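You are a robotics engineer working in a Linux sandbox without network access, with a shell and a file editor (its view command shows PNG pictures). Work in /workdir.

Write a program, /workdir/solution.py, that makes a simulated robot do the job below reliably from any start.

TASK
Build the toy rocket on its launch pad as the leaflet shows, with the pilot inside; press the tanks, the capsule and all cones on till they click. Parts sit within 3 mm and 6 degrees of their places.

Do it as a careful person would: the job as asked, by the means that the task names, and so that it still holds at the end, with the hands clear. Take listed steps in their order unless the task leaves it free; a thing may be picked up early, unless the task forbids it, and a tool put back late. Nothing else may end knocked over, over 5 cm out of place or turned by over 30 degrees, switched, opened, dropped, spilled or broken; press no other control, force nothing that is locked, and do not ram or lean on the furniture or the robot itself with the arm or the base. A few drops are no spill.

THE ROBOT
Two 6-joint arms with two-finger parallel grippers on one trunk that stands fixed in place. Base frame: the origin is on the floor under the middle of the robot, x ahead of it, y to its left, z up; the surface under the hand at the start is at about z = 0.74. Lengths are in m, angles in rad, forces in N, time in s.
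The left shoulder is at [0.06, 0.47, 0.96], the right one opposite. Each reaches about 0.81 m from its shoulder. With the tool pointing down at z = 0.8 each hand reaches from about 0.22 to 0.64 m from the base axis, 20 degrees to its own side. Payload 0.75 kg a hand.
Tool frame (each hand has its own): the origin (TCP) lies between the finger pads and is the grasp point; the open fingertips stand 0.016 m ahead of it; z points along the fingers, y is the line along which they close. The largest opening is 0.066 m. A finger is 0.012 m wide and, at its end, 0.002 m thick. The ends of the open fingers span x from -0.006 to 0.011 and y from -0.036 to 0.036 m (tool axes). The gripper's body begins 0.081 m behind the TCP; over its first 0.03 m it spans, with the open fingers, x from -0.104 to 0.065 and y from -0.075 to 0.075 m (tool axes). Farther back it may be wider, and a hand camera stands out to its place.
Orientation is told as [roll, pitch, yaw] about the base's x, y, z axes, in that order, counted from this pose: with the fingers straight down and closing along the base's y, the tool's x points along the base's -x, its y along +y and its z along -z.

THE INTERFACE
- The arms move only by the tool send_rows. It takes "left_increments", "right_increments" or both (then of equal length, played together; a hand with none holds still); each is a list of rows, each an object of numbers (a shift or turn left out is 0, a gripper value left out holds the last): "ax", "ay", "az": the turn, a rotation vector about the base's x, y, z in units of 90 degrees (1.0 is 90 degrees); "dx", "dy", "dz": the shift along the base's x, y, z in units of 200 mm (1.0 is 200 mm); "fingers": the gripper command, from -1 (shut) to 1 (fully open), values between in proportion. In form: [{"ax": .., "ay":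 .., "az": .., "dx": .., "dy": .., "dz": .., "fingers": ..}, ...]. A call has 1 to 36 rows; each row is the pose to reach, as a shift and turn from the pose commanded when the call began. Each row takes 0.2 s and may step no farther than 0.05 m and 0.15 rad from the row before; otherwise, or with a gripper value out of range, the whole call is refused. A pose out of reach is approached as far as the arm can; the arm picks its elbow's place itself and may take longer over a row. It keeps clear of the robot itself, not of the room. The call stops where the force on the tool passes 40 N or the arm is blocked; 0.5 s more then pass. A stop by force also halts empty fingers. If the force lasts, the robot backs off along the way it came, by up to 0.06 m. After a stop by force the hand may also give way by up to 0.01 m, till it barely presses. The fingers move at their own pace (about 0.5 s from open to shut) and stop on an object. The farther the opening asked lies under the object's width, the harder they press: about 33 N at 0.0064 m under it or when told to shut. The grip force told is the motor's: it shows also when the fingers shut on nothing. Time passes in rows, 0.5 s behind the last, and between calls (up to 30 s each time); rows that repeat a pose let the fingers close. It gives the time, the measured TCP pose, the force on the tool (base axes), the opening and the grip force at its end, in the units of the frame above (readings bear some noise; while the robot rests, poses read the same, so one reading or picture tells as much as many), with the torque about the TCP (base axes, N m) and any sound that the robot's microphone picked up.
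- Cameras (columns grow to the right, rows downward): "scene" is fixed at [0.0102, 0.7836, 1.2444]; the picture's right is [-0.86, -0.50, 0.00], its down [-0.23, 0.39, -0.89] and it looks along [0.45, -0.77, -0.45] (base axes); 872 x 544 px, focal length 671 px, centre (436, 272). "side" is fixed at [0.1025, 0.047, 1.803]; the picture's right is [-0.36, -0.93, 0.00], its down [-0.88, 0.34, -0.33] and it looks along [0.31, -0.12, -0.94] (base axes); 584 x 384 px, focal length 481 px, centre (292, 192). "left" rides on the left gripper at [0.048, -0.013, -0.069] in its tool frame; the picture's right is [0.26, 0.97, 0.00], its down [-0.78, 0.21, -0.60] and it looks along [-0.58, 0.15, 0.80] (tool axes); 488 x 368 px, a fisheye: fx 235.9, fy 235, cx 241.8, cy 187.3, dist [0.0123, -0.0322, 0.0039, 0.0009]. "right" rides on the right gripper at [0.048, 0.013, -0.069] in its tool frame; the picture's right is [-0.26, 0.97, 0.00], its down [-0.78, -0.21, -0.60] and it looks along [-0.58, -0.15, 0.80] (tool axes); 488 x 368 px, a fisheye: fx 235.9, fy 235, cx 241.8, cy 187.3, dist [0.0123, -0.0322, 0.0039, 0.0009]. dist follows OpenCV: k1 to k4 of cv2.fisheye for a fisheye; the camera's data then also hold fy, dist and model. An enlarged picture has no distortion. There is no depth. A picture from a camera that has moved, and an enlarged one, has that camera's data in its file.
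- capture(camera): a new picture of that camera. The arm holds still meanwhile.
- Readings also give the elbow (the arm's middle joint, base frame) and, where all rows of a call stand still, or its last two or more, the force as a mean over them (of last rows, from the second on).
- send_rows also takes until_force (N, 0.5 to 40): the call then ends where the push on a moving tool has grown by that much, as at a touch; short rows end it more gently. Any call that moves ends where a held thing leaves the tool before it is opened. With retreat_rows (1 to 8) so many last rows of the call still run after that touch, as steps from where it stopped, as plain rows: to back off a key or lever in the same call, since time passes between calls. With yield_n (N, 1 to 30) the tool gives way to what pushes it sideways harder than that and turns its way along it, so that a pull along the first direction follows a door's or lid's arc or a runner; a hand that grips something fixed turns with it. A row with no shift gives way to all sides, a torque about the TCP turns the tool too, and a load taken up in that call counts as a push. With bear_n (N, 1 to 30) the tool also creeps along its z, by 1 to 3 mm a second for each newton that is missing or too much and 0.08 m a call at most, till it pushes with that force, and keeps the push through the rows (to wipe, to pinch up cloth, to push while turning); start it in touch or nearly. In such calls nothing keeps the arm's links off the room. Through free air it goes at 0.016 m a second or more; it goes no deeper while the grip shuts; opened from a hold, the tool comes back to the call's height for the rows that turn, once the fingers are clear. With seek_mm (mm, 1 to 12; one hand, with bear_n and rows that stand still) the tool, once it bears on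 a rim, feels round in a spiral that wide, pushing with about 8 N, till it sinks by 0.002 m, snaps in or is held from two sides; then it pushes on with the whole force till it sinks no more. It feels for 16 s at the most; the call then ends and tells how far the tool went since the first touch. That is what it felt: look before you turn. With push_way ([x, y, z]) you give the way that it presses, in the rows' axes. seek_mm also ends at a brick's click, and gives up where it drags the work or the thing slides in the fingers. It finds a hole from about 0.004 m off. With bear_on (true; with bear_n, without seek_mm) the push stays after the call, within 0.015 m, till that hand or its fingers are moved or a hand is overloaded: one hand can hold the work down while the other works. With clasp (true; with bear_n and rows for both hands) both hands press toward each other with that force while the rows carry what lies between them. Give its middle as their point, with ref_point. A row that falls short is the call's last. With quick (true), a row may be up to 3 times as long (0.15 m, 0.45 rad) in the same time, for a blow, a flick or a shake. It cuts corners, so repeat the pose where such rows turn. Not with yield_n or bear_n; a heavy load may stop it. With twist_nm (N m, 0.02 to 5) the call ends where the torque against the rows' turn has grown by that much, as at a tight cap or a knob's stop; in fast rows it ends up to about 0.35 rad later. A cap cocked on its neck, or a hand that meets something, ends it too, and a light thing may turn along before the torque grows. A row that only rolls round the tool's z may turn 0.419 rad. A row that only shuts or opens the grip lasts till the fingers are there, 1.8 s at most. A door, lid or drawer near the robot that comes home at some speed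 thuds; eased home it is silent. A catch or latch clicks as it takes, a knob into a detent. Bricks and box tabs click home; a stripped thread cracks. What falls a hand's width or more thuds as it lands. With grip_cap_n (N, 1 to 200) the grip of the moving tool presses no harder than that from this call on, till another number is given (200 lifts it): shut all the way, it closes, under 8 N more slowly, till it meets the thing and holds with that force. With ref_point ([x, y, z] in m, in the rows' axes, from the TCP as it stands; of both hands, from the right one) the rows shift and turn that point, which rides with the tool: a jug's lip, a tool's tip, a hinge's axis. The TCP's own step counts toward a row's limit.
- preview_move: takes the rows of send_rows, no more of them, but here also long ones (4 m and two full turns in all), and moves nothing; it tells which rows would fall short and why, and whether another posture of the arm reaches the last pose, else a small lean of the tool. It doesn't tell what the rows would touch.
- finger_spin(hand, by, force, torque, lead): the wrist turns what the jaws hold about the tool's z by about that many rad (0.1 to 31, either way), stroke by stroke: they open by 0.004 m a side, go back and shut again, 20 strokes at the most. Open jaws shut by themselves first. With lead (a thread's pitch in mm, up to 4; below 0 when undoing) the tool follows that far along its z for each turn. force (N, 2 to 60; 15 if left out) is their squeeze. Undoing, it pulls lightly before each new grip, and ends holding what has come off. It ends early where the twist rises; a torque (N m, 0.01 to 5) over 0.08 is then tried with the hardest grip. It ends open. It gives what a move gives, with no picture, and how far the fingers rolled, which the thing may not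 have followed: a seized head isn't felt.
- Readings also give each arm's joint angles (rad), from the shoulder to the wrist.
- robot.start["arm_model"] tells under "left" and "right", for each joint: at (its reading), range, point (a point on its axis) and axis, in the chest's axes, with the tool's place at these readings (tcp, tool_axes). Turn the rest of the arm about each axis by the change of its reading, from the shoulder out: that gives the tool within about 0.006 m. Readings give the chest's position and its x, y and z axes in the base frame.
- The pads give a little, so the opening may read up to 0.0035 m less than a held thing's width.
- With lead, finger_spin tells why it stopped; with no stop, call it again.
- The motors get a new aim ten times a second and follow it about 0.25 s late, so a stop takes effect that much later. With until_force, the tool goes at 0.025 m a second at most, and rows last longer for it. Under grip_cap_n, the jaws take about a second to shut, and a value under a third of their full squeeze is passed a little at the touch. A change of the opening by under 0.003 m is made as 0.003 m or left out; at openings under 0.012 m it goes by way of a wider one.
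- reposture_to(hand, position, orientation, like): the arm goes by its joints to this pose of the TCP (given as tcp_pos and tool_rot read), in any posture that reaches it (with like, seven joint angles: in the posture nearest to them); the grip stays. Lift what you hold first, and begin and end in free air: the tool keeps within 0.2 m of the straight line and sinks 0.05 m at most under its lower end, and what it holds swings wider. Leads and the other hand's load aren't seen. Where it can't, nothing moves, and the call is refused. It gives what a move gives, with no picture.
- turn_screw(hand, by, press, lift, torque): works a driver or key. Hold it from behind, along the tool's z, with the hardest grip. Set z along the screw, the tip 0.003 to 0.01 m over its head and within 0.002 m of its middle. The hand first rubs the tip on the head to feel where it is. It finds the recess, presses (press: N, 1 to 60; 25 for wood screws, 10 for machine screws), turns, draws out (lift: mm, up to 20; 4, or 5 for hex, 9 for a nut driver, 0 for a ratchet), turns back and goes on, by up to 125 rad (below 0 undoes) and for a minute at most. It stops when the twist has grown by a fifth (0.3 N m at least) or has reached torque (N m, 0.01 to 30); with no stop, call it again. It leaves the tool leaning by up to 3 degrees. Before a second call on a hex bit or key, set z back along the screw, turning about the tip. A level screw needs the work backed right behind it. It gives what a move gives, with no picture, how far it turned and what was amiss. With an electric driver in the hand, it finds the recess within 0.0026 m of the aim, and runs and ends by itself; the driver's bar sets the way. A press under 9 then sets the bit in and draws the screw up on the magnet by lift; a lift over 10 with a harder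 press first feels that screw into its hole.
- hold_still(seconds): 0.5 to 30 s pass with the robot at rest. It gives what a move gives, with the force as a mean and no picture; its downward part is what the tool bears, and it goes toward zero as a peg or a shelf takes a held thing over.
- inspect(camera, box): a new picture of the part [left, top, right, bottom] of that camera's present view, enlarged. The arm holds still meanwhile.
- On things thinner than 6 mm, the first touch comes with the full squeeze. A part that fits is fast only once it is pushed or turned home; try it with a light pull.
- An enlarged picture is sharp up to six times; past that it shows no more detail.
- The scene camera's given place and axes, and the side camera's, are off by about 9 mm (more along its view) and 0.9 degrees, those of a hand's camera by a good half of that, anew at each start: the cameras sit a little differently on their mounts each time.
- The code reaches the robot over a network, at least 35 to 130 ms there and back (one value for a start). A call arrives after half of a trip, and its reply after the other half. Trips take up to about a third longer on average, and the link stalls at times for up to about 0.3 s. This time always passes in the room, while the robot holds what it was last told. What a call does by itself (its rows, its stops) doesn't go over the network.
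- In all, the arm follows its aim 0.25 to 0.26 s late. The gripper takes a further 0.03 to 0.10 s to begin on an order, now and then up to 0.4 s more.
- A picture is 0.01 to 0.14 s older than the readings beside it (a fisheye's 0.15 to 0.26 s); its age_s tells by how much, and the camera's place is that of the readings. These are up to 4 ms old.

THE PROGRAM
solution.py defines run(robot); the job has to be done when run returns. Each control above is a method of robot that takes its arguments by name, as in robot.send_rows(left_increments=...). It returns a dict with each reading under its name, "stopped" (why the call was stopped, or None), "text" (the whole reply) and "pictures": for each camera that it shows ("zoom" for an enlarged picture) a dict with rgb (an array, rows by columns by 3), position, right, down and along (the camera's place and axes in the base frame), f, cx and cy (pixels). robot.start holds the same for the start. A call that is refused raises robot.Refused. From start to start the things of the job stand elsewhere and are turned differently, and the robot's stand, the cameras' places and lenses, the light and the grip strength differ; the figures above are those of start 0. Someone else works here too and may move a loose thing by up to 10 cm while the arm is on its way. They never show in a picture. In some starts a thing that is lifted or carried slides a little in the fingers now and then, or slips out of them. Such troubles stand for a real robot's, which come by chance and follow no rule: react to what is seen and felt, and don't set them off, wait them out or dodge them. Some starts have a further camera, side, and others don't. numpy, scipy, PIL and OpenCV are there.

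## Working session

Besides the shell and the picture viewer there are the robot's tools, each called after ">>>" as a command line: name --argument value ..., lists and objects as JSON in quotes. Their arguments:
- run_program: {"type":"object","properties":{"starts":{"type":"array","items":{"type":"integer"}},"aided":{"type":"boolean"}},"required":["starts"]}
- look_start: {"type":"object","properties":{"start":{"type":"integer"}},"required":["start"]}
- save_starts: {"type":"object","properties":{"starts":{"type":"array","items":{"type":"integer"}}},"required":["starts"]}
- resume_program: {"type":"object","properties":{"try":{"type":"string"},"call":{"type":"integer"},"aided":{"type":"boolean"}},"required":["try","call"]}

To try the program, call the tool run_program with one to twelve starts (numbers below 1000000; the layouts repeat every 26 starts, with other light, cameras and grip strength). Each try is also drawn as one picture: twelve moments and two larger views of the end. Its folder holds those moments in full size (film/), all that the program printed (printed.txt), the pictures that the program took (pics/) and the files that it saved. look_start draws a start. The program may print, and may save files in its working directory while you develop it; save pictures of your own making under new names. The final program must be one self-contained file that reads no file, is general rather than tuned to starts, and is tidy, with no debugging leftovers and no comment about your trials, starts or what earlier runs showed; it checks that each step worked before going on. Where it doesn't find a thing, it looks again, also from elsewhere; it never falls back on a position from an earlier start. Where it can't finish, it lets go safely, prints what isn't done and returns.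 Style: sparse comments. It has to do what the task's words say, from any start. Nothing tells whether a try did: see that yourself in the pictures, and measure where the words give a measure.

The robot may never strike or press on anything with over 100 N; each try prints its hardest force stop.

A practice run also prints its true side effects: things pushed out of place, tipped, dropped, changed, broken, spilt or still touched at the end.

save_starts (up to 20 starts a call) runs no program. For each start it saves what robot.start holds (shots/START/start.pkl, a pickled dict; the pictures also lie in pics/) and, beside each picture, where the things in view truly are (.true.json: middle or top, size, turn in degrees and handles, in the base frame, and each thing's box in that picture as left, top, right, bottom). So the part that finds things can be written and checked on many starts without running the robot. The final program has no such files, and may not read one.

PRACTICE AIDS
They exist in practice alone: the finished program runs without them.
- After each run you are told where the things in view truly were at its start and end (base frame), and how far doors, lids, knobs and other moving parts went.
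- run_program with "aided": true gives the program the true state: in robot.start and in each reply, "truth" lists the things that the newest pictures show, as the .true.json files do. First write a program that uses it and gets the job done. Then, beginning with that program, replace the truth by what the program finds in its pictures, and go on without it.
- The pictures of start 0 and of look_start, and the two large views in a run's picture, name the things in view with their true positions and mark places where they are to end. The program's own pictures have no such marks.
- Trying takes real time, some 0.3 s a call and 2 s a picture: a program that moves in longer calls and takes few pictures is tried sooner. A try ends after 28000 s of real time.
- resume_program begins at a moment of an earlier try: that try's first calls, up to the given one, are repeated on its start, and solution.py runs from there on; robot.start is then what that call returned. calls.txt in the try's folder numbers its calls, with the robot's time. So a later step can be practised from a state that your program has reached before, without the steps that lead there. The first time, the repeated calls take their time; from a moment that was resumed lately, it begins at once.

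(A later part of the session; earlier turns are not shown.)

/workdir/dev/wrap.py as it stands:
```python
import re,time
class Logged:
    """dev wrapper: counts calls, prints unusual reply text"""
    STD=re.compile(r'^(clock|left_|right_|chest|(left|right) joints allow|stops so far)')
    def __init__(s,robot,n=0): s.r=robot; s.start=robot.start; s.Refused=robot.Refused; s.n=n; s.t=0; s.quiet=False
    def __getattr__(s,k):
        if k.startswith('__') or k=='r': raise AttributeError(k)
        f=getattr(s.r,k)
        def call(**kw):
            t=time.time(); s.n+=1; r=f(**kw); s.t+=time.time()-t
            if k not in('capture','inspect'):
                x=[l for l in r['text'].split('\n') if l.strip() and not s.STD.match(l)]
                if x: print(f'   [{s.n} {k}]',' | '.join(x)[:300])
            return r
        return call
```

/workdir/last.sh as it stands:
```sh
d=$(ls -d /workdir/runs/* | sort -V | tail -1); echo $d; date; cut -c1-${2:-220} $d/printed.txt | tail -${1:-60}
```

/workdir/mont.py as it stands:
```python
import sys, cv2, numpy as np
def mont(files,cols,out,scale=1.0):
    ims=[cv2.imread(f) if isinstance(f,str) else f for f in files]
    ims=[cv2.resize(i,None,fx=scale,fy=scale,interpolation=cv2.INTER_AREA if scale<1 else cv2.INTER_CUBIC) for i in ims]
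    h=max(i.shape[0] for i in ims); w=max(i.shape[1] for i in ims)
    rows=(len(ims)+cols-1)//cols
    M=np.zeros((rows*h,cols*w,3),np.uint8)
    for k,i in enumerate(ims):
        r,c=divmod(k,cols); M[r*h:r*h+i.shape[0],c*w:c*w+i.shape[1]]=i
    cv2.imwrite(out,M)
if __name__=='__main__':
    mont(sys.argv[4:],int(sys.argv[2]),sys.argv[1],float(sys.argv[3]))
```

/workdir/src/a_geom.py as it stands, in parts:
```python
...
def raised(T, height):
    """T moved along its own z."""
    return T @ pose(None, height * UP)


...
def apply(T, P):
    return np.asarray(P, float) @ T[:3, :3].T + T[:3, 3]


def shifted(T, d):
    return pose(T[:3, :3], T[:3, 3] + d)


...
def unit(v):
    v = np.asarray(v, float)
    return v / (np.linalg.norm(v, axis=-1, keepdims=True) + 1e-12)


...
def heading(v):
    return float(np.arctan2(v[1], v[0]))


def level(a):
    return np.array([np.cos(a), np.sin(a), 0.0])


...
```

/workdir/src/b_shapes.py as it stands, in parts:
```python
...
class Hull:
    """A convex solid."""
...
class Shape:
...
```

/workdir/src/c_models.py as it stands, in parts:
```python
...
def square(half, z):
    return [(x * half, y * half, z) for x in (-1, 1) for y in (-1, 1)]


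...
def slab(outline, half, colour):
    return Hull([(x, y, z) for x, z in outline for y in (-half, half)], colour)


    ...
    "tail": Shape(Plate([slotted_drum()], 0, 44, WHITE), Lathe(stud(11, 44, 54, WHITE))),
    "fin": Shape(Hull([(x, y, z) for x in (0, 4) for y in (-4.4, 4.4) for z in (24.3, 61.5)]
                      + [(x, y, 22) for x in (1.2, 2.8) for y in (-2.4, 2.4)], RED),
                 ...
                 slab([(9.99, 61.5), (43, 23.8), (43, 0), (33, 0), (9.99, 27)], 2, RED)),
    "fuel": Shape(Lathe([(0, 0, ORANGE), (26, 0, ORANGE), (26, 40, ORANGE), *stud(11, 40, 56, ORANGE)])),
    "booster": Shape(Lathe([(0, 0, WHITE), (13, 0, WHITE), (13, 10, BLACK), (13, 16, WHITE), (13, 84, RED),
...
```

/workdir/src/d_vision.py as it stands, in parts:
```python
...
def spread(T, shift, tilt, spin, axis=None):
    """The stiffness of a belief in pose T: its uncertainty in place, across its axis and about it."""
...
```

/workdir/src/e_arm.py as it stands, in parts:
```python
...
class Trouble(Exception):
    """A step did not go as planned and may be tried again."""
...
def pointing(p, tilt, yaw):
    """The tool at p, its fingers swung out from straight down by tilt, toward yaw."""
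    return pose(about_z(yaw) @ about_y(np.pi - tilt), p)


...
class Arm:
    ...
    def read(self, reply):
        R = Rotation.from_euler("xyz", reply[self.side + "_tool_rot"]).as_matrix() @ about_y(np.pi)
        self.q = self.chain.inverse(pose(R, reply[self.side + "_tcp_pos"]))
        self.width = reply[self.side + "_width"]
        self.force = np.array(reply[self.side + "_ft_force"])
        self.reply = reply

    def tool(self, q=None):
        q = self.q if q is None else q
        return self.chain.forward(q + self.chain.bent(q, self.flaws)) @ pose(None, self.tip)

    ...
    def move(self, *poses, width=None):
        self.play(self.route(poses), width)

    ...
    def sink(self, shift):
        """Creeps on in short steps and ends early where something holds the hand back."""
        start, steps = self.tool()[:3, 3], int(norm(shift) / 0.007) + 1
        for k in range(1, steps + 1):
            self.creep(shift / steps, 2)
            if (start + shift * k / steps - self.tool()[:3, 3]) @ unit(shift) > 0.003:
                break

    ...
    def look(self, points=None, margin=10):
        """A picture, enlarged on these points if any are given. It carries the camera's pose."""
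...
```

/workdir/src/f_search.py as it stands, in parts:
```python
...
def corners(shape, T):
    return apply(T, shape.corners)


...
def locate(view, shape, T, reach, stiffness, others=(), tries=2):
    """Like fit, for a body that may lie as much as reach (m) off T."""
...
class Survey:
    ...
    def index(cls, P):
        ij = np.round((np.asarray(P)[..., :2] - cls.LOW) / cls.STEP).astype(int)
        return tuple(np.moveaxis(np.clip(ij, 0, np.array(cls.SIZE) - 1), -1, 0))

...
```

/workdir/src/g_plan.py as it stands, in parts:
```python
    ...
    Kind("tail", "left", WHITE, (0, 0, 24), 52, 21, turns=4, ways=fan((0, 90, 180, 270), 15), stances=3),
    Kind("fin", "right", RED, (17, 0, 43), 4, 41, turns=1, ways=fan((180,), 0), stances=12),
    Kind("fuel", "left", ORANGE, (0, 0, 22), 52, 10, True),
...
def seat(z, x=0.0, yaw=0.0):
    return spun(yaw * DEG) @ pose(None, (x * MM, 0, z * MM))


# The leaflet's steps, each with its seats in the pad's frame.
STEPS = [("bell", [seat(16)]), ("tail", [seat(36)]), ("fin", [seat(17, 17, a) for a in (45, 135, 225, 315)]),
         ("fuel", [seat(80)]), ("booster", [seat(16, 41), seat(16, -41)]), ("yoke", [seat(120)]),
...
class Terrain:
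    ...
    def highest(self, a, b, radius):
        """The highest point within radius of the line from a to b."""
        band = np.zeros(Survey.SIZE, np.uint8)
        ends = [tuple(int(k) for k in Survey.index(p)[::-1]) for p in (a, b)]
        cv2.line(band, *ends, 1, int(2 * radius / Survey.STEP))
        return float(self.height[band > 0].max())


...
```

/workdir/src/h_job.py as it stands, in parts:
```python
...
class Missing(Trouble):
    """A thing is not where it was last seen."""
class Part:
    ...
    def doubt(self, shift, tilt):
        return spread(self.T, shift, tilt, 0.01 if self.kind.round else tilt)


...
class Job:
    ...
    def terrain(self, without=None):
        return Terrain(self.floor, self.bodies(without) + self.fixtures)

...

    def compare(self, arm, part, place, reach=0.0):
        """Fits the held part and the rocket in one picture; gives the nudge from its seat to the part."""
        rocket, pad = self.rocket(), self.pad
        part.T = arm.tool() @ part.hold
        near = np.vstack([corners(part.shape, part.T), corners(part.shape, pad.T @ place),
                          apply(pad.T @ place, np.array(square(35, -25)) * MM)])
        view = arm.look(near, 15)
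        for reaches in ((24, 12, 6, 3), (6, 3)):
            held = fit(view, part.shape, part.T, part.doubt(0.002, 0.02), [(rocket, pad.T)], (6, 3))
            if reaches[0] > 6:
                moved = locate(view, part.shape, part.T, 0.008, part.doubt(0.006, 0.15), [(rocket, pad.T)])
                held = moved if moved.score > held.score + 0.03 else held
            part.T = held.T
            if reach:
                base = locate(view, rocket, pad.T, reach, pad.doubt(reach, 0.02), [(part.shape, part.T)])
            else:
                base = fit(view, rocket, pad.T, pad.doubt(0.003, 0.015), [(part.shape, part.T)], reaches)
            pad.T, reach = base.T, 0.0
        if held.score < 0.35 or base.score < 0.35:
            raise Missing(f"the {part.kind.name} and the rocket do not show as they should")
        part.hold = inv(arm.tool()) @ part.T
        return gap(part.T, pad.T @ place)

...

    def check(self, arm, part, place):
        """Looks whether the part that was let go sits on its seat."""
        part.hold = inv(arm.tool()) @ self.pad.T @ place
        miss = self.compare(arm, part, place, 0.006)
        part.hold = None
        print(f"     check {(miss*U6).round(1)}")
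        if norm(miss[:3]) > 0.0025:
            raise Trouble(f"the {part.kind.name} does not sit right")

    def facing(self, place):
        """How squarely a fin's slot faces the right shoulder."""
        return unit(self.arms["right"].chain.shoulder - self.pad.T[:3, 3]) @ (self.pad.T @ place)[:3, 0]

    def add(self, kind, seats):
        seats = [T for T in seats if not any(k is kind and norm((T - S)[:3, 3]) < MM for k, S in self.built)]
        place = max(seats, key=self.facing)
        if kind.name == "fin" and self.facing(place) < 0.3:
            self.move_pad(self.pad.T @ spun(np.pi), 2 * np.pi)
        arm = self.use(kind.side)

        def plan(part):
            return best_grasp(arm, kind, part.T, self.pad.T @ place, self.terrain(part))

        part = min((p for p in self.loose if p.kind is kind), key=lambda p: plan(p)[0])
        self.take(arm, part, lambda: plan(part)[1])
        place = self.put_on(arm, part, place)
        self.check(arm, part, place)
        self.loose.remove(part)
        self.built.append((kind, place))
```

View /workdir/v/a.png

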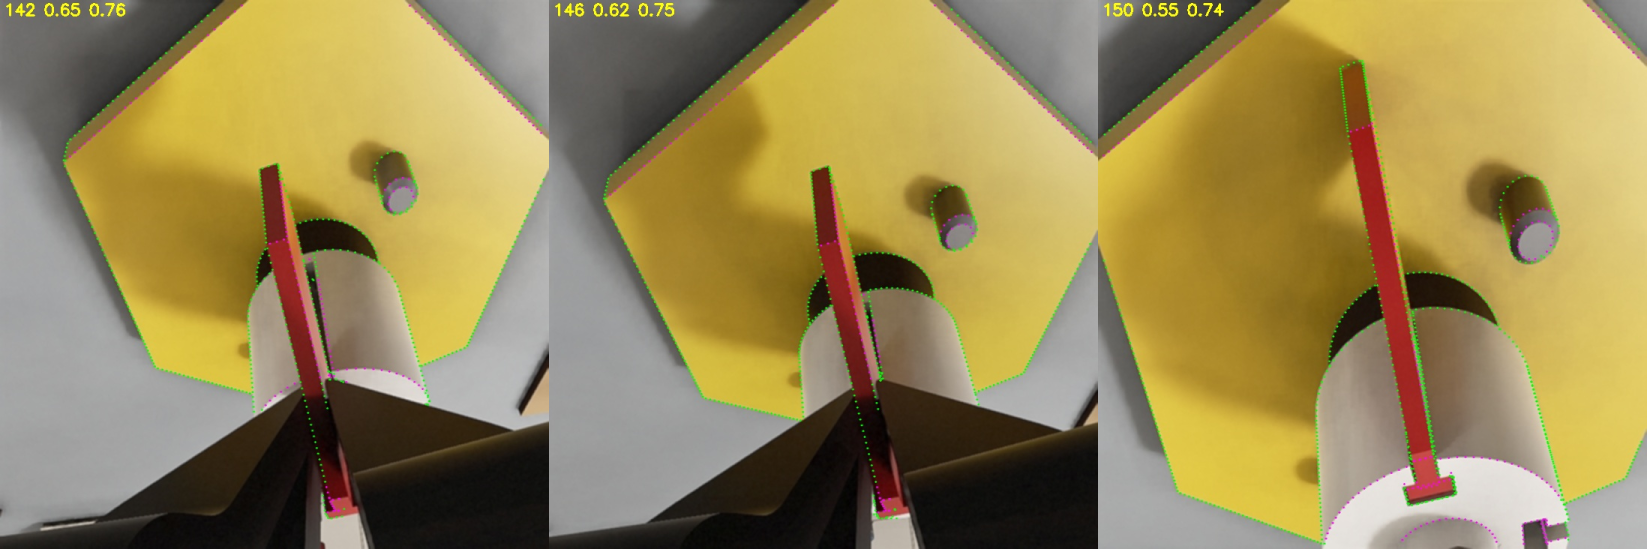

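```bash
cd /workdir; python - <<'EOF'
p='src/c_models.py'; s=open(p).read()
old=s[s.index('    "fin": Shape('):s.index('    "fuel": Shape(')]
s=s.replace(old,'''    "fin": Shape(Hull([(x, y, z) for x in (0, 4) for y in (-4.4, 4.4) for z in (24.5, 62)]
                      + [(x, y, 22) for x in (1.2, 2.8) for y in (-2.4, 2.4)], RED),
                 slab([(3.5, 27), (3.5, 62), (10, 62), (10, 27)], 2, RED),
                 slab([(9.99, 62), (43, 24), (43, 0), (33, 0), (9.99, 27)], 2, RED)),
''')
open(p,'w').write(s)
p='src/g_plan.py'; s=open(p).read()
s=s.replace('(17, 0, 43), 4, 41','(17, 0, 43), 4, 40').replace('seat(17, 17, a)','seat(18, 17, a)')
open(p,'w').write(s)
p='src/h_job.py'; s=open(p).read()
old=s[s.index("    def check(self"):s.index("    def facing(")]
s=s.replace(old,'''    def check(self, arm, part, place):
        """Looks how far above its seat a part that was let go has come to rest."""
        rocket, pad = self.rocket(), self.pad
        view = arm.look(self.around(part, place), 15)
        base = locate(view, rocket, pad.T, 0.008, pad.doubt(0.008, 0.02), [(part.shape, pad.T @ place)])
        T = base.T @ place
        sliding = spread(T, 0.0002, 0.008, 0.008)
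        sliding[:3, :3] -= 0.999 * np.outer(T[:3, 2], T[:3, 2]) * sliding[0, 0]
        found = max((fit(view, part.shape, raised(T, z), sliding, [(rocket, base.T)], (10, 5, 3))
                     for z in np.arange(0, part.kind.entry + 0.001, 0.004)), key=lambda f: f.score)
        if min(base.score, found.score) < 0.35:
            raise Missing(f"the {part.kind.name} is not on the rocket")
        pad.T, part.T = base.T, found.T
        print(f"     check {(gap(found.T,T)*U6).round(1)} {base.score:.2f} {found.score:.2f}")
        return gap(found.T, T)[:3] @ T[:3, 2]

''')
s=s.replace('''        near = np.vstack([corners(part.shape, part.T), corners(part.shape, pad.T @ place),
                          apply(pad.T @ place, np.array(square(35, -25)) * MM)])
        view = arm.look(near, 15)
''','''        view = arm.look(np.vstack([corners(part.shape, part.T), self.around(part, place)]), 15)
''')
s=s.replace('''    def compare(self''','''    def around(self, part, place):
        """Points that span a part on its seat and what lies under it."""
        return apply(self.pad.T @ place, np.vstack([part.shape.corners, np.array(square(35, -25)) * MM]))

    def compare(self''')
s=s.replace('''        self.check(arm, part, place)
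''','''        if self.check(arm, part, place) > 0.002:
            raise Trouble(f"the {kind.name} is not down")
''')
open(p,'w').write(s)
EOF
```

```text
(no output)
```

>>> resume_program --try "013_start3" --call 124

```text
start 3: the program ran to its end; ended at 253 s after 28 calls; force stops 0; side effects: none; picture: runs/020_start3/film.png
truly, at the start (base frame, m): launch pad middle [0.394, -0.096, 0.768], turned -73.0 degrees; engine bell middle [0.27, 0.284, 0.755], turned 154.0 degrees; tail section middle [0.322, 0.217, 0.773], turned -90.0 degrees; rocket fin middle [0.334, -0.291, 0.777], turned -107.0 degrees; rocket fin middle [0.298, -0.406, 0.777], turned -107.0 degrees; rocket fin middle [0.383, -0.307, 0.777], turned -107.0 degrees; rocket fin middle [0.347, -0.421, 0.777], turned -107.0 degrees; side booster middle [0.517, -0.308, 0.805], turned -107.0 degrees; side booster middle [0.457, -0.499, 0.805], turned -107.0 degrees; booster yoke middle [0.447, -0.391, 0.763], turned -107.0 degrees; toy pilot middle [0.464, 0.122, 0.762], turned 157.0 degrees; fuel tank middle [0.322, 0.129, 0.774], turned -90.0 degrees; booster cone middle [0.454, -0.289, 0.761], turned -107.0 degrees; booster cone middle [0.368, -0.49, 0.761], turned 138.0 degrees; oxygen tank middle [0.511, 0.342, 0.767], turned -12.0 degrees; adapter cone middle [0.436, 0.274, 0.761], turned -16.0 degrees
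truly, at the end (base frame, m): launch pad middle [0.398, -0.036, 0.768], turned -37.0 degrees; engine bell middle [0.398, -0.037, 0.766], turned -37.0 degrees; tail section middle [0.398, -0.036, 0.803], turned -38.0 degrees; rocket fin middle [0.331, -0.292, 0.777], turned -107.0 degrees; rocket fin middle [0.296, -0.406, 0.777], turned -107.0 degrees; rocket fin middle [0.36, -0.041, 0.788], turned -173.0 degrees; rocket fin middle [0.346, -0.422, 0.777], turned -107.0 degrees; side booster middle [0.514, -0.307, 0.805], turned -107.0 degrees; side booster middle [0.456, -0.499, 0.805], turned -107.0 degrees; booster yoke middle [0.445, -0.391, 0.763], turned -107.0 degrees; toy pilot middle [0.462, 0.122, 0.762], turned 156.0 degrees; fuel tank middle [0.32, 0.13, 0.774], turned -90.0 degrees; booster cone middle [0.451, -0.288, 0.761], turned -107.0 degrees; booster cone middle [0.367, -0.49, 0.761], turned 138.0 degrees; oxygen tank middle [0.51, 0.342, 0.767], turned -12.0 degrees; adapter cone middle [0.435, 0.275, 0.761], turned -16.0 degrees
     line 0 [-0.5 -2.3 54.7  0.   0.4  0.1]
     line 1 [-0.4 -0.4 44.3  0.   0.1 -0.1]
     line 2 [ 0.1  0.1 44.8  0.2  0.   0. ]
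     enter [ 1.1 -0.5 34.3  0.3 -0.2 -0.2] [1.1 2.8 4.3]
     down [ 1.5  0.5 20.1  0.7 -0.3 -0.1] [-1.4  0.1  6.6]
     check [ 0.2 -0.5 11.2 -1.   0.2 -1.2] 0.76 0.50
Traceback (most recent call last):
  File "solution.py", line 15, in run
    job.add(kind,s); save(job,kind.name)
    ~~~~~~~^^^^^^^^
  File "/workdir/src/h_job.py", line 382, in add
    raise Trouble(f"the {kind.name} is not down")
vis.Trouble: the fin is not down
```

```bash
cd /workdir; ./last.sh 90 130 | head -70
```

```text
/workdir/runs/020_start3
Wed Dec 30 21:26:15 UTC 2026
     line 0 [-0.5 -2.3 54.7  0.   0.4  0.1]
     line 1 [-0.4 -0.4 44.3  0.   0.1 -0.1]
     line 2 [ 0.1  0.1 44.8  0.2  0.   0. ]
     enter [ 1.1 -0.5 34.3  0.3 -0.2 -0.2] [1.1 2.8 4.3]
     down [ 1.5  0.5 20.1  0.7 -0.3 -0.1] [-1.4  0.1  6.6]
     check [ 0.2 -0.5 11.2 -1.   0.2 -1.2] 0.76 0.50
Traceback (most recent call last):
  File "solution.py", line 15, in run
    job.add(kind,s); save(job,kind.name)
    ~~~~~~~^^^^^^^^
  File "/workdir/src/h_job.py", line 382, in add
    raise Trouble(f"the {kind.name} is not down")
vis.Trouble: the fin is not down
```

```bash
cd /workdir; python - <<'EOF'
p='src/h_job.py'; s=open(p).read()
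s=s.replace('''        rocket, pad = self.rocket(), self.pad
        view = arm.look(self.around(part, place), 15)
''','''        rocket, pad = self.rocket(), self.pad
        way = heading(pad.T[:3, 3] - arm.chain.shoulder)
        top = apply(pad.T @ place, part.kind.top * UP)
        spot = pointing(top - 0.045 * level(way), 30 * DEG, way)
        z = max(top[2], self.terrain().highest(top, spot[:3, 3] - 0.05 * level(way), 0.06)) + 0.04
        spot[2, 3] = z
        arm.move(shifted(arm.tool(), max(z + 0.02 - arm.tool()[2, 3], 0) * UP), spot)
        view = arm.look(self.around(part, place), 15)
''')
open(p,'w').write(s)
p='src/e_arm.py'; s=open(p).read()
s=s.replace("@ unit(shift) > 0.003:","@ unit(shift) > 0.004:")
open(p,'w').write(s)
EOF
```

```text
(no output)
```

>>> resume_program --try "013_start3" --call 124

```text
start 3: the program ran to its end; ended at 412 s after 125 calls; force stops 0; side effects: none; picture: runs/021_start3/film.png
truly, at the start (base frame, m): launch pad middle [0.394, -0.096, 0.768], turned -73.0 degrees; engine bell middle [0.27, 0.284, 0.755], turned 154.0 degrees; tail section middle [0.322, 0.217, 0.773], turned -90.0 degrees; rocket fin middle [0.334, -0.291, 0.777], turned -107.0 degrees; rocket fin middle [0.298, -0.406, 0.777], turned -107.0 degrees; rocket fin middle [0.383, -0.307, 0.777], turned -107.0 degrees; rocket fin middle [0.347, -0.421, 0.777], turned -107.0 degrees; side booster middle [0.517, -0.308, 0.805], turned -107.0 degrees; side booster middle [0.457, -0.499, 0.805], turned -107.0 degrees; booster yoke middle [0.447, -0.391, 0.763], turned -107.0 degrees; toy pilot middle [0.464, 0.122, 0.762], turned 157.0 degrees; fuel tank middle [0.322, 0.129, 0.774], turned -90.0 degrees; booster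 cone middle [0.454, -0.289, 0.761], turned -107.0 degrees; booster cone middle [0.368, -0.49, 0.761], turned 138.0 degrees; oxygen tank middle [0.511, 0.342, 0.767], turned -12.0 degrees; adapter cone middle [0.436, 0.274, 0.761], turned -16.0 degrees
truly, at the end (base frame, m): launch pad middle [0.389, -0.032, 0.768], turned 149.0 degrees; engine bell middle [0.389, -0.032, 0.766], turned 153.0 degrees; tail section middle [0.389, -0.032, 0.803], turned 149.0 degrees; rocket fin middle [0.352, -0.041, 0.788], turned -166.0 degrees; rocket fin middle [0.379, 0.005, 0.788], turned 104.0 degrees; rocket fin middle [0.426, -0.023, 0.788], turned 14.0 degrees; rocket fin middle [0.399, -0.069, 0.788], turned -76.0 degrees; side booster middle [0.513, -0.307, 0.805], turned -107.0 degrees; side booster middle [0.454, -0.498, 0.805], turned -107.0 degrees; booster yoke middle [0.443, -0.391, 0.763], turned -107.0 degrees; toy pilot middle [0.462, 0.122, 0.762], turned 156.0 degrees; fuel tank middle [0.32, 0.13, 0.774], turned -90.0 degrees; booster cone middle [0.45, -0.288, 0.761], turned -107.0 degrees; booster cone middle [0.365, -0.49, 0.761], turned 138.0 degrees; oxygen tank middle [0.51, 0.342, 0.767], turned -12.0 degrees; adapter cone middle [0.435, 0.275, 0.761], turned -16.0 degrees
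     line 0 [-0.9 -2.2 54.9  0.6  0.5  0.3]
     line 1 [ 0.1 -0.1 43.6  0.  -0.2  0. ]
     enter [ 0.6 -0.9 33.6 -0.1 -0.2  0. ] [0.2 1.8 3.3]
     down [ 1.4 -0.4  0.5  0.3 -0.3 -0.1] [-0.1  1.6  3.3]
     check [ 0.6 -0.7 -1.8  0.4  0.6  1. ] 0.73 0.44
== fin call 153 cpu 3 wall 49
     line 0 [-1.3 -0.6 53.8 -0.5  0.3 -0.1]
     line 1 [-0.4 -1.  44.   0.1  0.1  0.1]
     line 2 [ 0.1  0.4 45.2 -0.2  0.1 -0.1]
     enter [-0.5 -0.3 34.6 -0.   0.2 -0.2] [-0.1 -0.4  4.2]
     down [ 0.5 -0.8  1.6  0.4  0.4 -0.5] [0.5 0.  6.5]
     check [-0.6  0.6  0.  -0.2  0.2 -2.6] 0.67 0.67
== fin call 183 cpu 6 wall 98
     line 0 [-1.4 -2.1 54.5 -0.2 -0.2 -0. ]
     line 1 [ 0.2 -0.5 45.1 -0.1  0.3  0. ]
     line 2 [-0.3  0.  45.  -0.  -0.  -0.1]
     enter [-0.3 -0.5 33.5 -0.  -0.1 -0.3] [1.2 2.2 2.9]
     down [-0.1 -0.7 -0.6 -0.1 -0.1 -0.8] [0.3 0.4 3.8]
     check [-0.5  0.5 -2.  -0.4 -0.1 -1.2] 0.69 0.53
== fin call 222 cpu 10 wall 187
     line 0 [-1.1 -1.4 52.2 -0.5 -0.  -0.7]
     line 1 [ 0.4 -0.4 45.5 -0.1 -0.1  0. ]
     enter [ 0.5 -0.3 34.   0.3 -0.5  0.1] [0.6 1.2 2.8]
     down [ 1.2  0.9 19.6  1.6 -2.1  0.4] [-4.8 -5.9 12.1]
     check [ 0.4 -0.6  2.6  0.1  0.3  0.5] 0.67 0.56
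Traceback (most recent call last):
  File "solution.py", line 15, in run
    job.add(kind,s); save(job,kind.name)
    ~~~~~~~^^^^^^^^
  File "/workdir/src/h_job.py", line 388, in add
    raise Trouble(f"the {kind.name} is not down")
vis.Trouble: the fin is not down
```

```bash
cd /workdir; ./last.sh 150 130 | head -n -18
```

```text
/workdir/runs/021_start3
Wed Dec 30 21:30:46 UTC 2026
     line 0 [-0.9 -2.2 54.9  0.6  0.5  0.3]
     line 1 [ 0.1 -0.1 43.6  0.  -0.2  0. ]
     enter [ 0.6 -0.9 33.6 -0.1 -0.2  0. ] [0.2 1.8 3.3]
     down [ 1.4 -0.4  0.5  0.3 -0.3 -0.1] [-0.1  1.6  3.3]
     check [ 0.6 -0.7 -1.8  0.4  0.6  1. ] 0.73 0.44
== fin call 153 cpu 3 wall 49
     line 0 [-1.3 -0.6 53.8 -0.5  0.3 -0.1]
     line 1 [-0.4 -1.  44.   0.1  0.1  0.1]
     line 2 [ 0.1  0.4 45.2 -0.2  0.1 -0.1]
     enter [-0.5 -0.3 34.6 -0.   0.2 -0.2] [-0.1 -0.4  4.2]
     down [ 0.5 -0.8  1.6  0.4  0.4 -0.5] [0.5 0.  6.5]
     check [-0.6  0.6  0.  -0.2  0.2 -2.6] 0.67 0.67
== fin call 183 cpu 6 wall 98
     line 0 [-1.4 -2.1 54.5 -0.2 -0.2 -0. ]
     line 1 [ 0.2 -0.5 45.1 -0.1  0.3  0. ]
```

```bash
cd /workdir; python mont.py v/a.png 2 0.9 runs/021_start3/ov/{0153,0183,0222,0249}.jpg
```

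```text
(no output)
```

View /workdir/v/a.png

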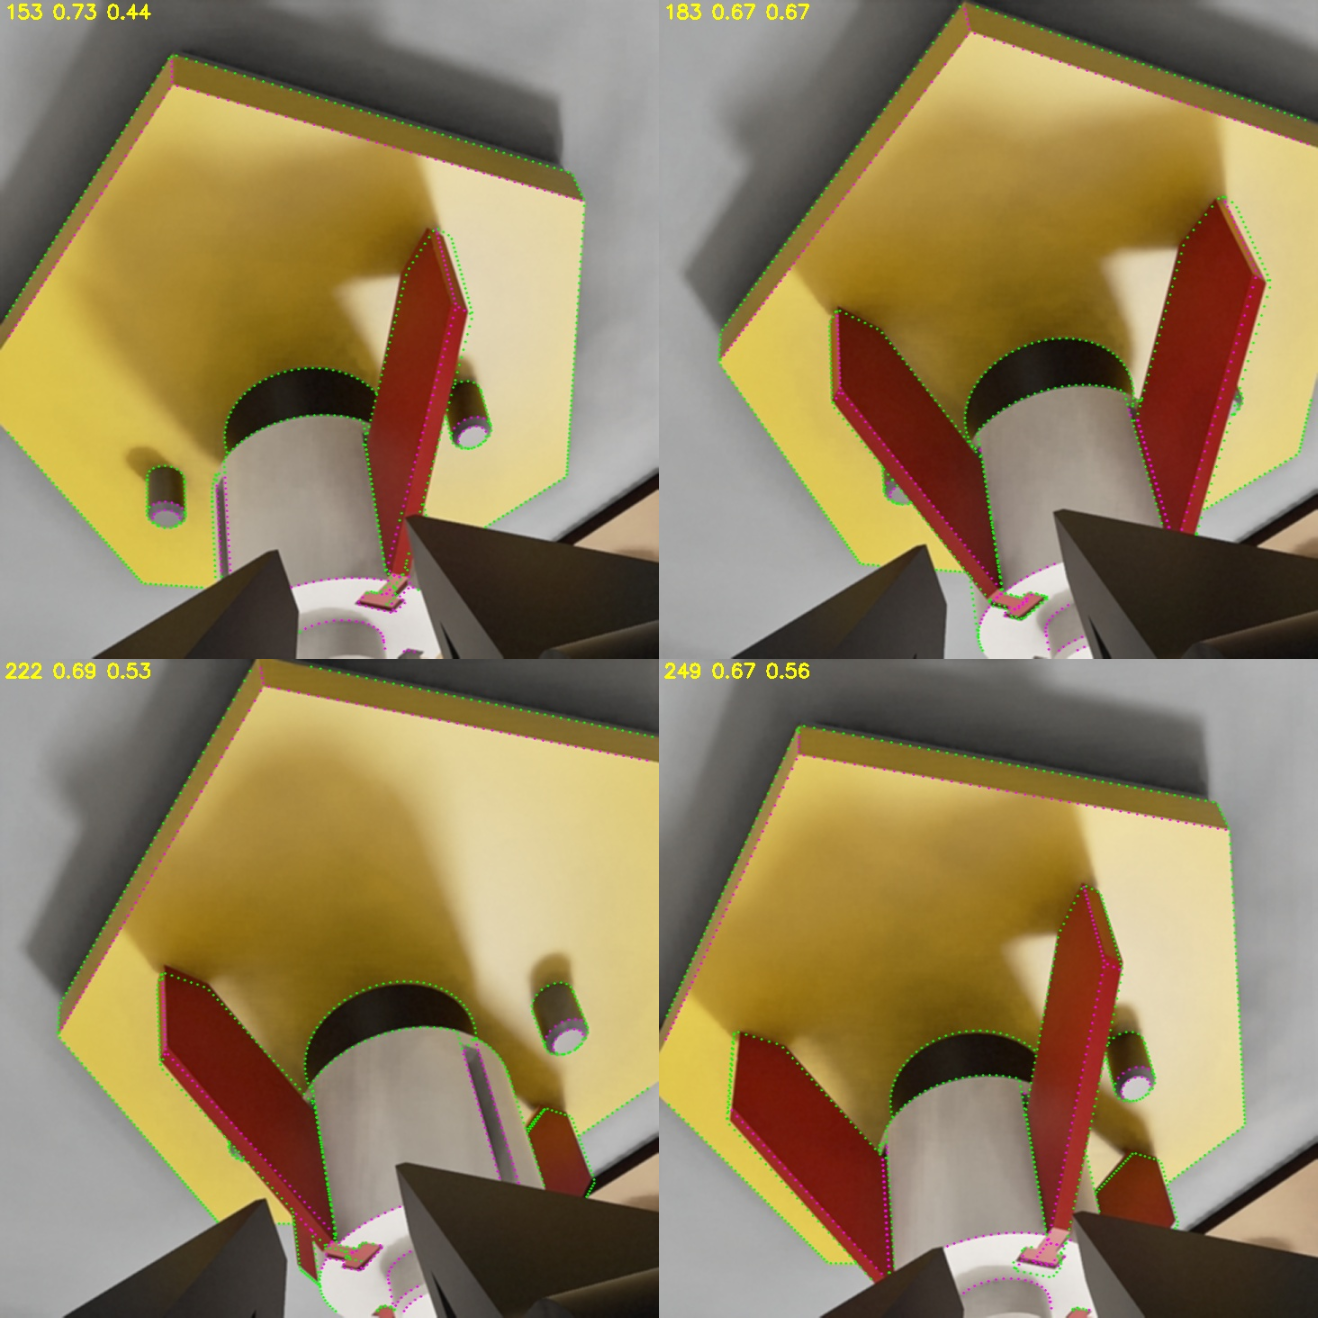

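```bash
cd /workdir; ls; ls src dev runs; wc -l src/*.py; cat dev/main.py; cat dev/dbg.py; cat dev/vis.py; cat dev/resume.txt
```

```text
__pycache__
dev
last.sh
mont.py
pics
runs
shots
solution.py
src
start0
t_reach.py
t_top.py
truth.py
v
dev:
__pycache__
dbg.py
hand.pkl
kin.py
main.py
pad3.pkl
pmodels.py
resume.txt
shapes.pkl
t_cal.py
t_err.py
t_fin.py
t_fin2.py
t_fing.py
t_fing2.py
t_kin.py
t_mos.py
t_pad.py
t_search.py
t_shape.py
t_spot.py
t_stiff.py
t_tip.py
t_top2.py
t_x.py
vis.py
wrap.py

runs:
003_start0
004_start0
005_start0
006_start3
007_start3
008_start3
009_start3
010_start30
010_start5
011_start30
011_start5
012_start11
012_start12
012_start14
012_start19
012_start24
012_start3
012_start30
012_start5
013_start3
013_start5
014_start3
015_start3
016_start3
017_start3
018_start3
019_start3
020_start3
021_start3

src:
a_geom.py
b_shapes.py
c_models.py
d_vision.py
e_arm.py
f_search.py
g_plan.py
h_job.py
  108 src/a_geom.py
  186 src/b_shapes.py
   81 src/c_models.py
  222 src/d_vision.py
  273 src/e_arm.py
  165 src/f_search.py
  136 src/g_plan.py
  390 src/h_job.py
 1561 total
import sys; sys.path.insert(0,'/workdir/dev')
from dbg import *
def run(robot):
    job,fresh=begin(robot)
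    try:
        if fresh:
            job.explore()
            print(job.pad.T[:3,3],heading(job.pad.T[:3,0])/DEG,(np.array(job.marks[0].misses())*1e3).round(1))
            print([(p.kind.name,(p.T[:2,3]*1e3).round().astype(int).tolist()) for p in job.loose])
            save(job,'explored')
        if not job.built:
            job.move_pad(job.station(),np.pi); print(job.pad.T[:3,3],heading(job.pad.T[:3,0])/DEG); save(job,'pad')
        todo=[(KINDS[n],ss) for n,ss in STEPS for s in ss][len(job.built):]
        for kind,s in todo:
            job.add(kind,s); save(job,kind.name)
        for a in job.arms.values(): job.park(a)
    except Exception: print(traceback.format_exc()[-700:])
    flush()
"""dev only: logging hooks and checkpoints"""
import vis
from vis import *
from wrap import Logged
import traceback
ST={'robot':None,'k':0,'ov':True,'last':{}}
_fit=vis.fit
def fit_(view,shape,T,stiffness,others=(),reaches=(16,8,4,3),start=None):
    f=_fit(view,shape,T,stiffness,others,reaches,start); f.shape=shape; f.others=others
    L=view.__dict__.setdefault('fits',{}); key=id(shape)
    if key not in L or f.score>L[key].score-0.03 or len(reaches)==2: L[key]=f
    return f
vis.fit=fit_
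_look=Arm.look
def flush():
    v=ST.pop('view',None)
    if v is None or not getattr(v,'fits',None) or not ST['ov']: return
    fs=list(v.fits.values()); v.fits={}
    im=draw(v,[(f.shape,v.C@f.T) for f in fs],k=1.5,others=[(v.hand[0],v.C@v.hand[1])])
    cv2.putText(im,f"{v.n} "+' '.join(f'{f.score:.2f}' for f in fs),(5,20),0,0.7,(0,255,255),2)
    os.makedirs('ov',exist_ok=True); cv2.imwrite(f'ov/{v.n:04d}.jpg',im)
    pickle.dump((v.picture|{'rgb':None},v.pose,v.hand[1],v.width,v.arm.gain,[(next((k for k,s in SHAPES.items() if s is f.shape),'rocket'),f.T) for f in fs],[(k.name,T) for k,T in ST['job'].built]),open(f'ov/{v.n:04d}.pkl','wb'))
def look(self,*a,**k):
    flush(); v=_look(self,*a,**k); v.n=self.robot.n; ST['view']=v; return v
Arm.look=look
def save(job,tag):
    robot=ST['robot']; flush()
    keep=[(a.robot,a.lens.colours,a.lens.rgb,a.reply) for a in job.arms.values()]
    for a in job.arms.values(): a.robot=a.lens.colours=a.lens.rgb=None; a.reply={k:v for k,v in a.reply.items() if k!='pictures'}
    class P(pickle.Pickler):
        def persistent_id(s,o):
            if isinstance(o,Kind): return ('K',o.name)
            if isinstance(o,Shape):
                for k,v in SHAPES.items():
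                    if v is o: return ('S',k)
    P(open(f'ck_{robot.n}.pkl','wb')).dump(job)
    for a,k in zip(job.arms.values(),keep): a.robot,a.lens.colours,a.lens.rgb,a.reply=k
    print(f'== {tag} call {robot.n} cpu {time.process_time():.0f} wall {time.time()-ST["t0"]:.0f}',flush=True)
def load(f):
    class U(vis._U):
        def persistent_load(s,p): return (KINDS if p[0]=='K' else SHAPES)[p[1]]
    return U(open(f,'rb')).load()
def begin(robot):
    ST['t0']=time.time()
    if 'arm_model' in robot.start and robot.start['clock']==0:
        robot=Logged(robot); job=Job(robot); fresh=True
    else:
        fs=[f for f in glob.glob('/workdir/runs/*/ck_*.pkl') if os.path.getmtime(f)>time.time()-12*3600]
        want=open('/workdir/dev/resume.txt').read().split()
        f=f'/workdir/runs/{want[0]}/ck_{want[1]}.pkl'
        robot=Logged(robot,int(want[1])); job=load(f); fresh=False
        for a in job.arms.values(): a.robot=robot
    ST['robot']=robot; ST['job']=job
    return job,fresh
def reload_view(run,n):
    pic,P,tool,w,gain,fits,built=unpickle(f'/workdir/runs/{run}/ov/{n:04d}.pkl')
    f=glob.glob(f'/workdir/runs/{run}/pics/{n:03d}_*.png') 
    if not f:
        fs=sorted(glob.glob(f'/workdir/runs/{run}/pics/*.json'),key=lambda f:norm(np.array(json.load(open(f))['position'])-pic['position'])+abs(json.load(open(f))['f']-pic['f'])); f=[fs[0][:-4]+'png']
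    pic['rgb']=cv2.imread(f[0])[...,::-1].copy(); v=View(pic,gain); v.pose=P; v.C=inv(P); v.hand=(fingers(w),tool); v.width=w
    rocket=Shape(Placed(SHAPES['pad'],np.eye(4)),*(Placed(SHAPES[k],T) for k,T in built))
    return v,dict(fits),rocket
import os,pickle,sys,time,glob,json
for _p in sorted(glob.glob('/workdir/src/*.py')): exec(compile(open(_p).read(),_p,'exec'))
np.set_printoptions(precision=4,suppress=True,linewidth=200,legacy='1.25')
def draw(view,bodies,k=2,others=(),gamma=0.7):
    im=cv2.resize(np.clip(255*(view.rgb/255)**gamma,0,255).astype('u1')[...,::-1],None,fx=k,fy=k,interpolation=cv2.INTER_CUBIC).copy()
    for i,(s,T) in enumerate(bodies):
        l=Outline(view,s,T,[b for j,b in enumerate(bodies) if j!=i]+list(others),pixels=5)
        for p,st in zip(l.uv,l.strong):
            cv2.circle(im,tuple(np.round(((p+0.5)*k-0.5)*16).astype(int)),12,(0,255,0) if st else (255,0,255),-1,cv2.LINE_AA,4)
    return im
sys.path.insert(0,'/workdir')
from mont import mont
U6=np.array([1e3]*3+[1/DEG]*3)
class _U(pickle.Unpickler):
    def find_class(s,m,n): return globals()[n] if n in globals() and m in('vis','solution','__main__','program') else super().find_class(m,n)
def unpickle(f): return _U(open(f,'rb')).load()
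def review(picture,arm,q,width):
    v=View(picture,arm.gain); v.arm,v.q,v.width=arm,q,width; return arm.placed(v)
013_start3 124
```

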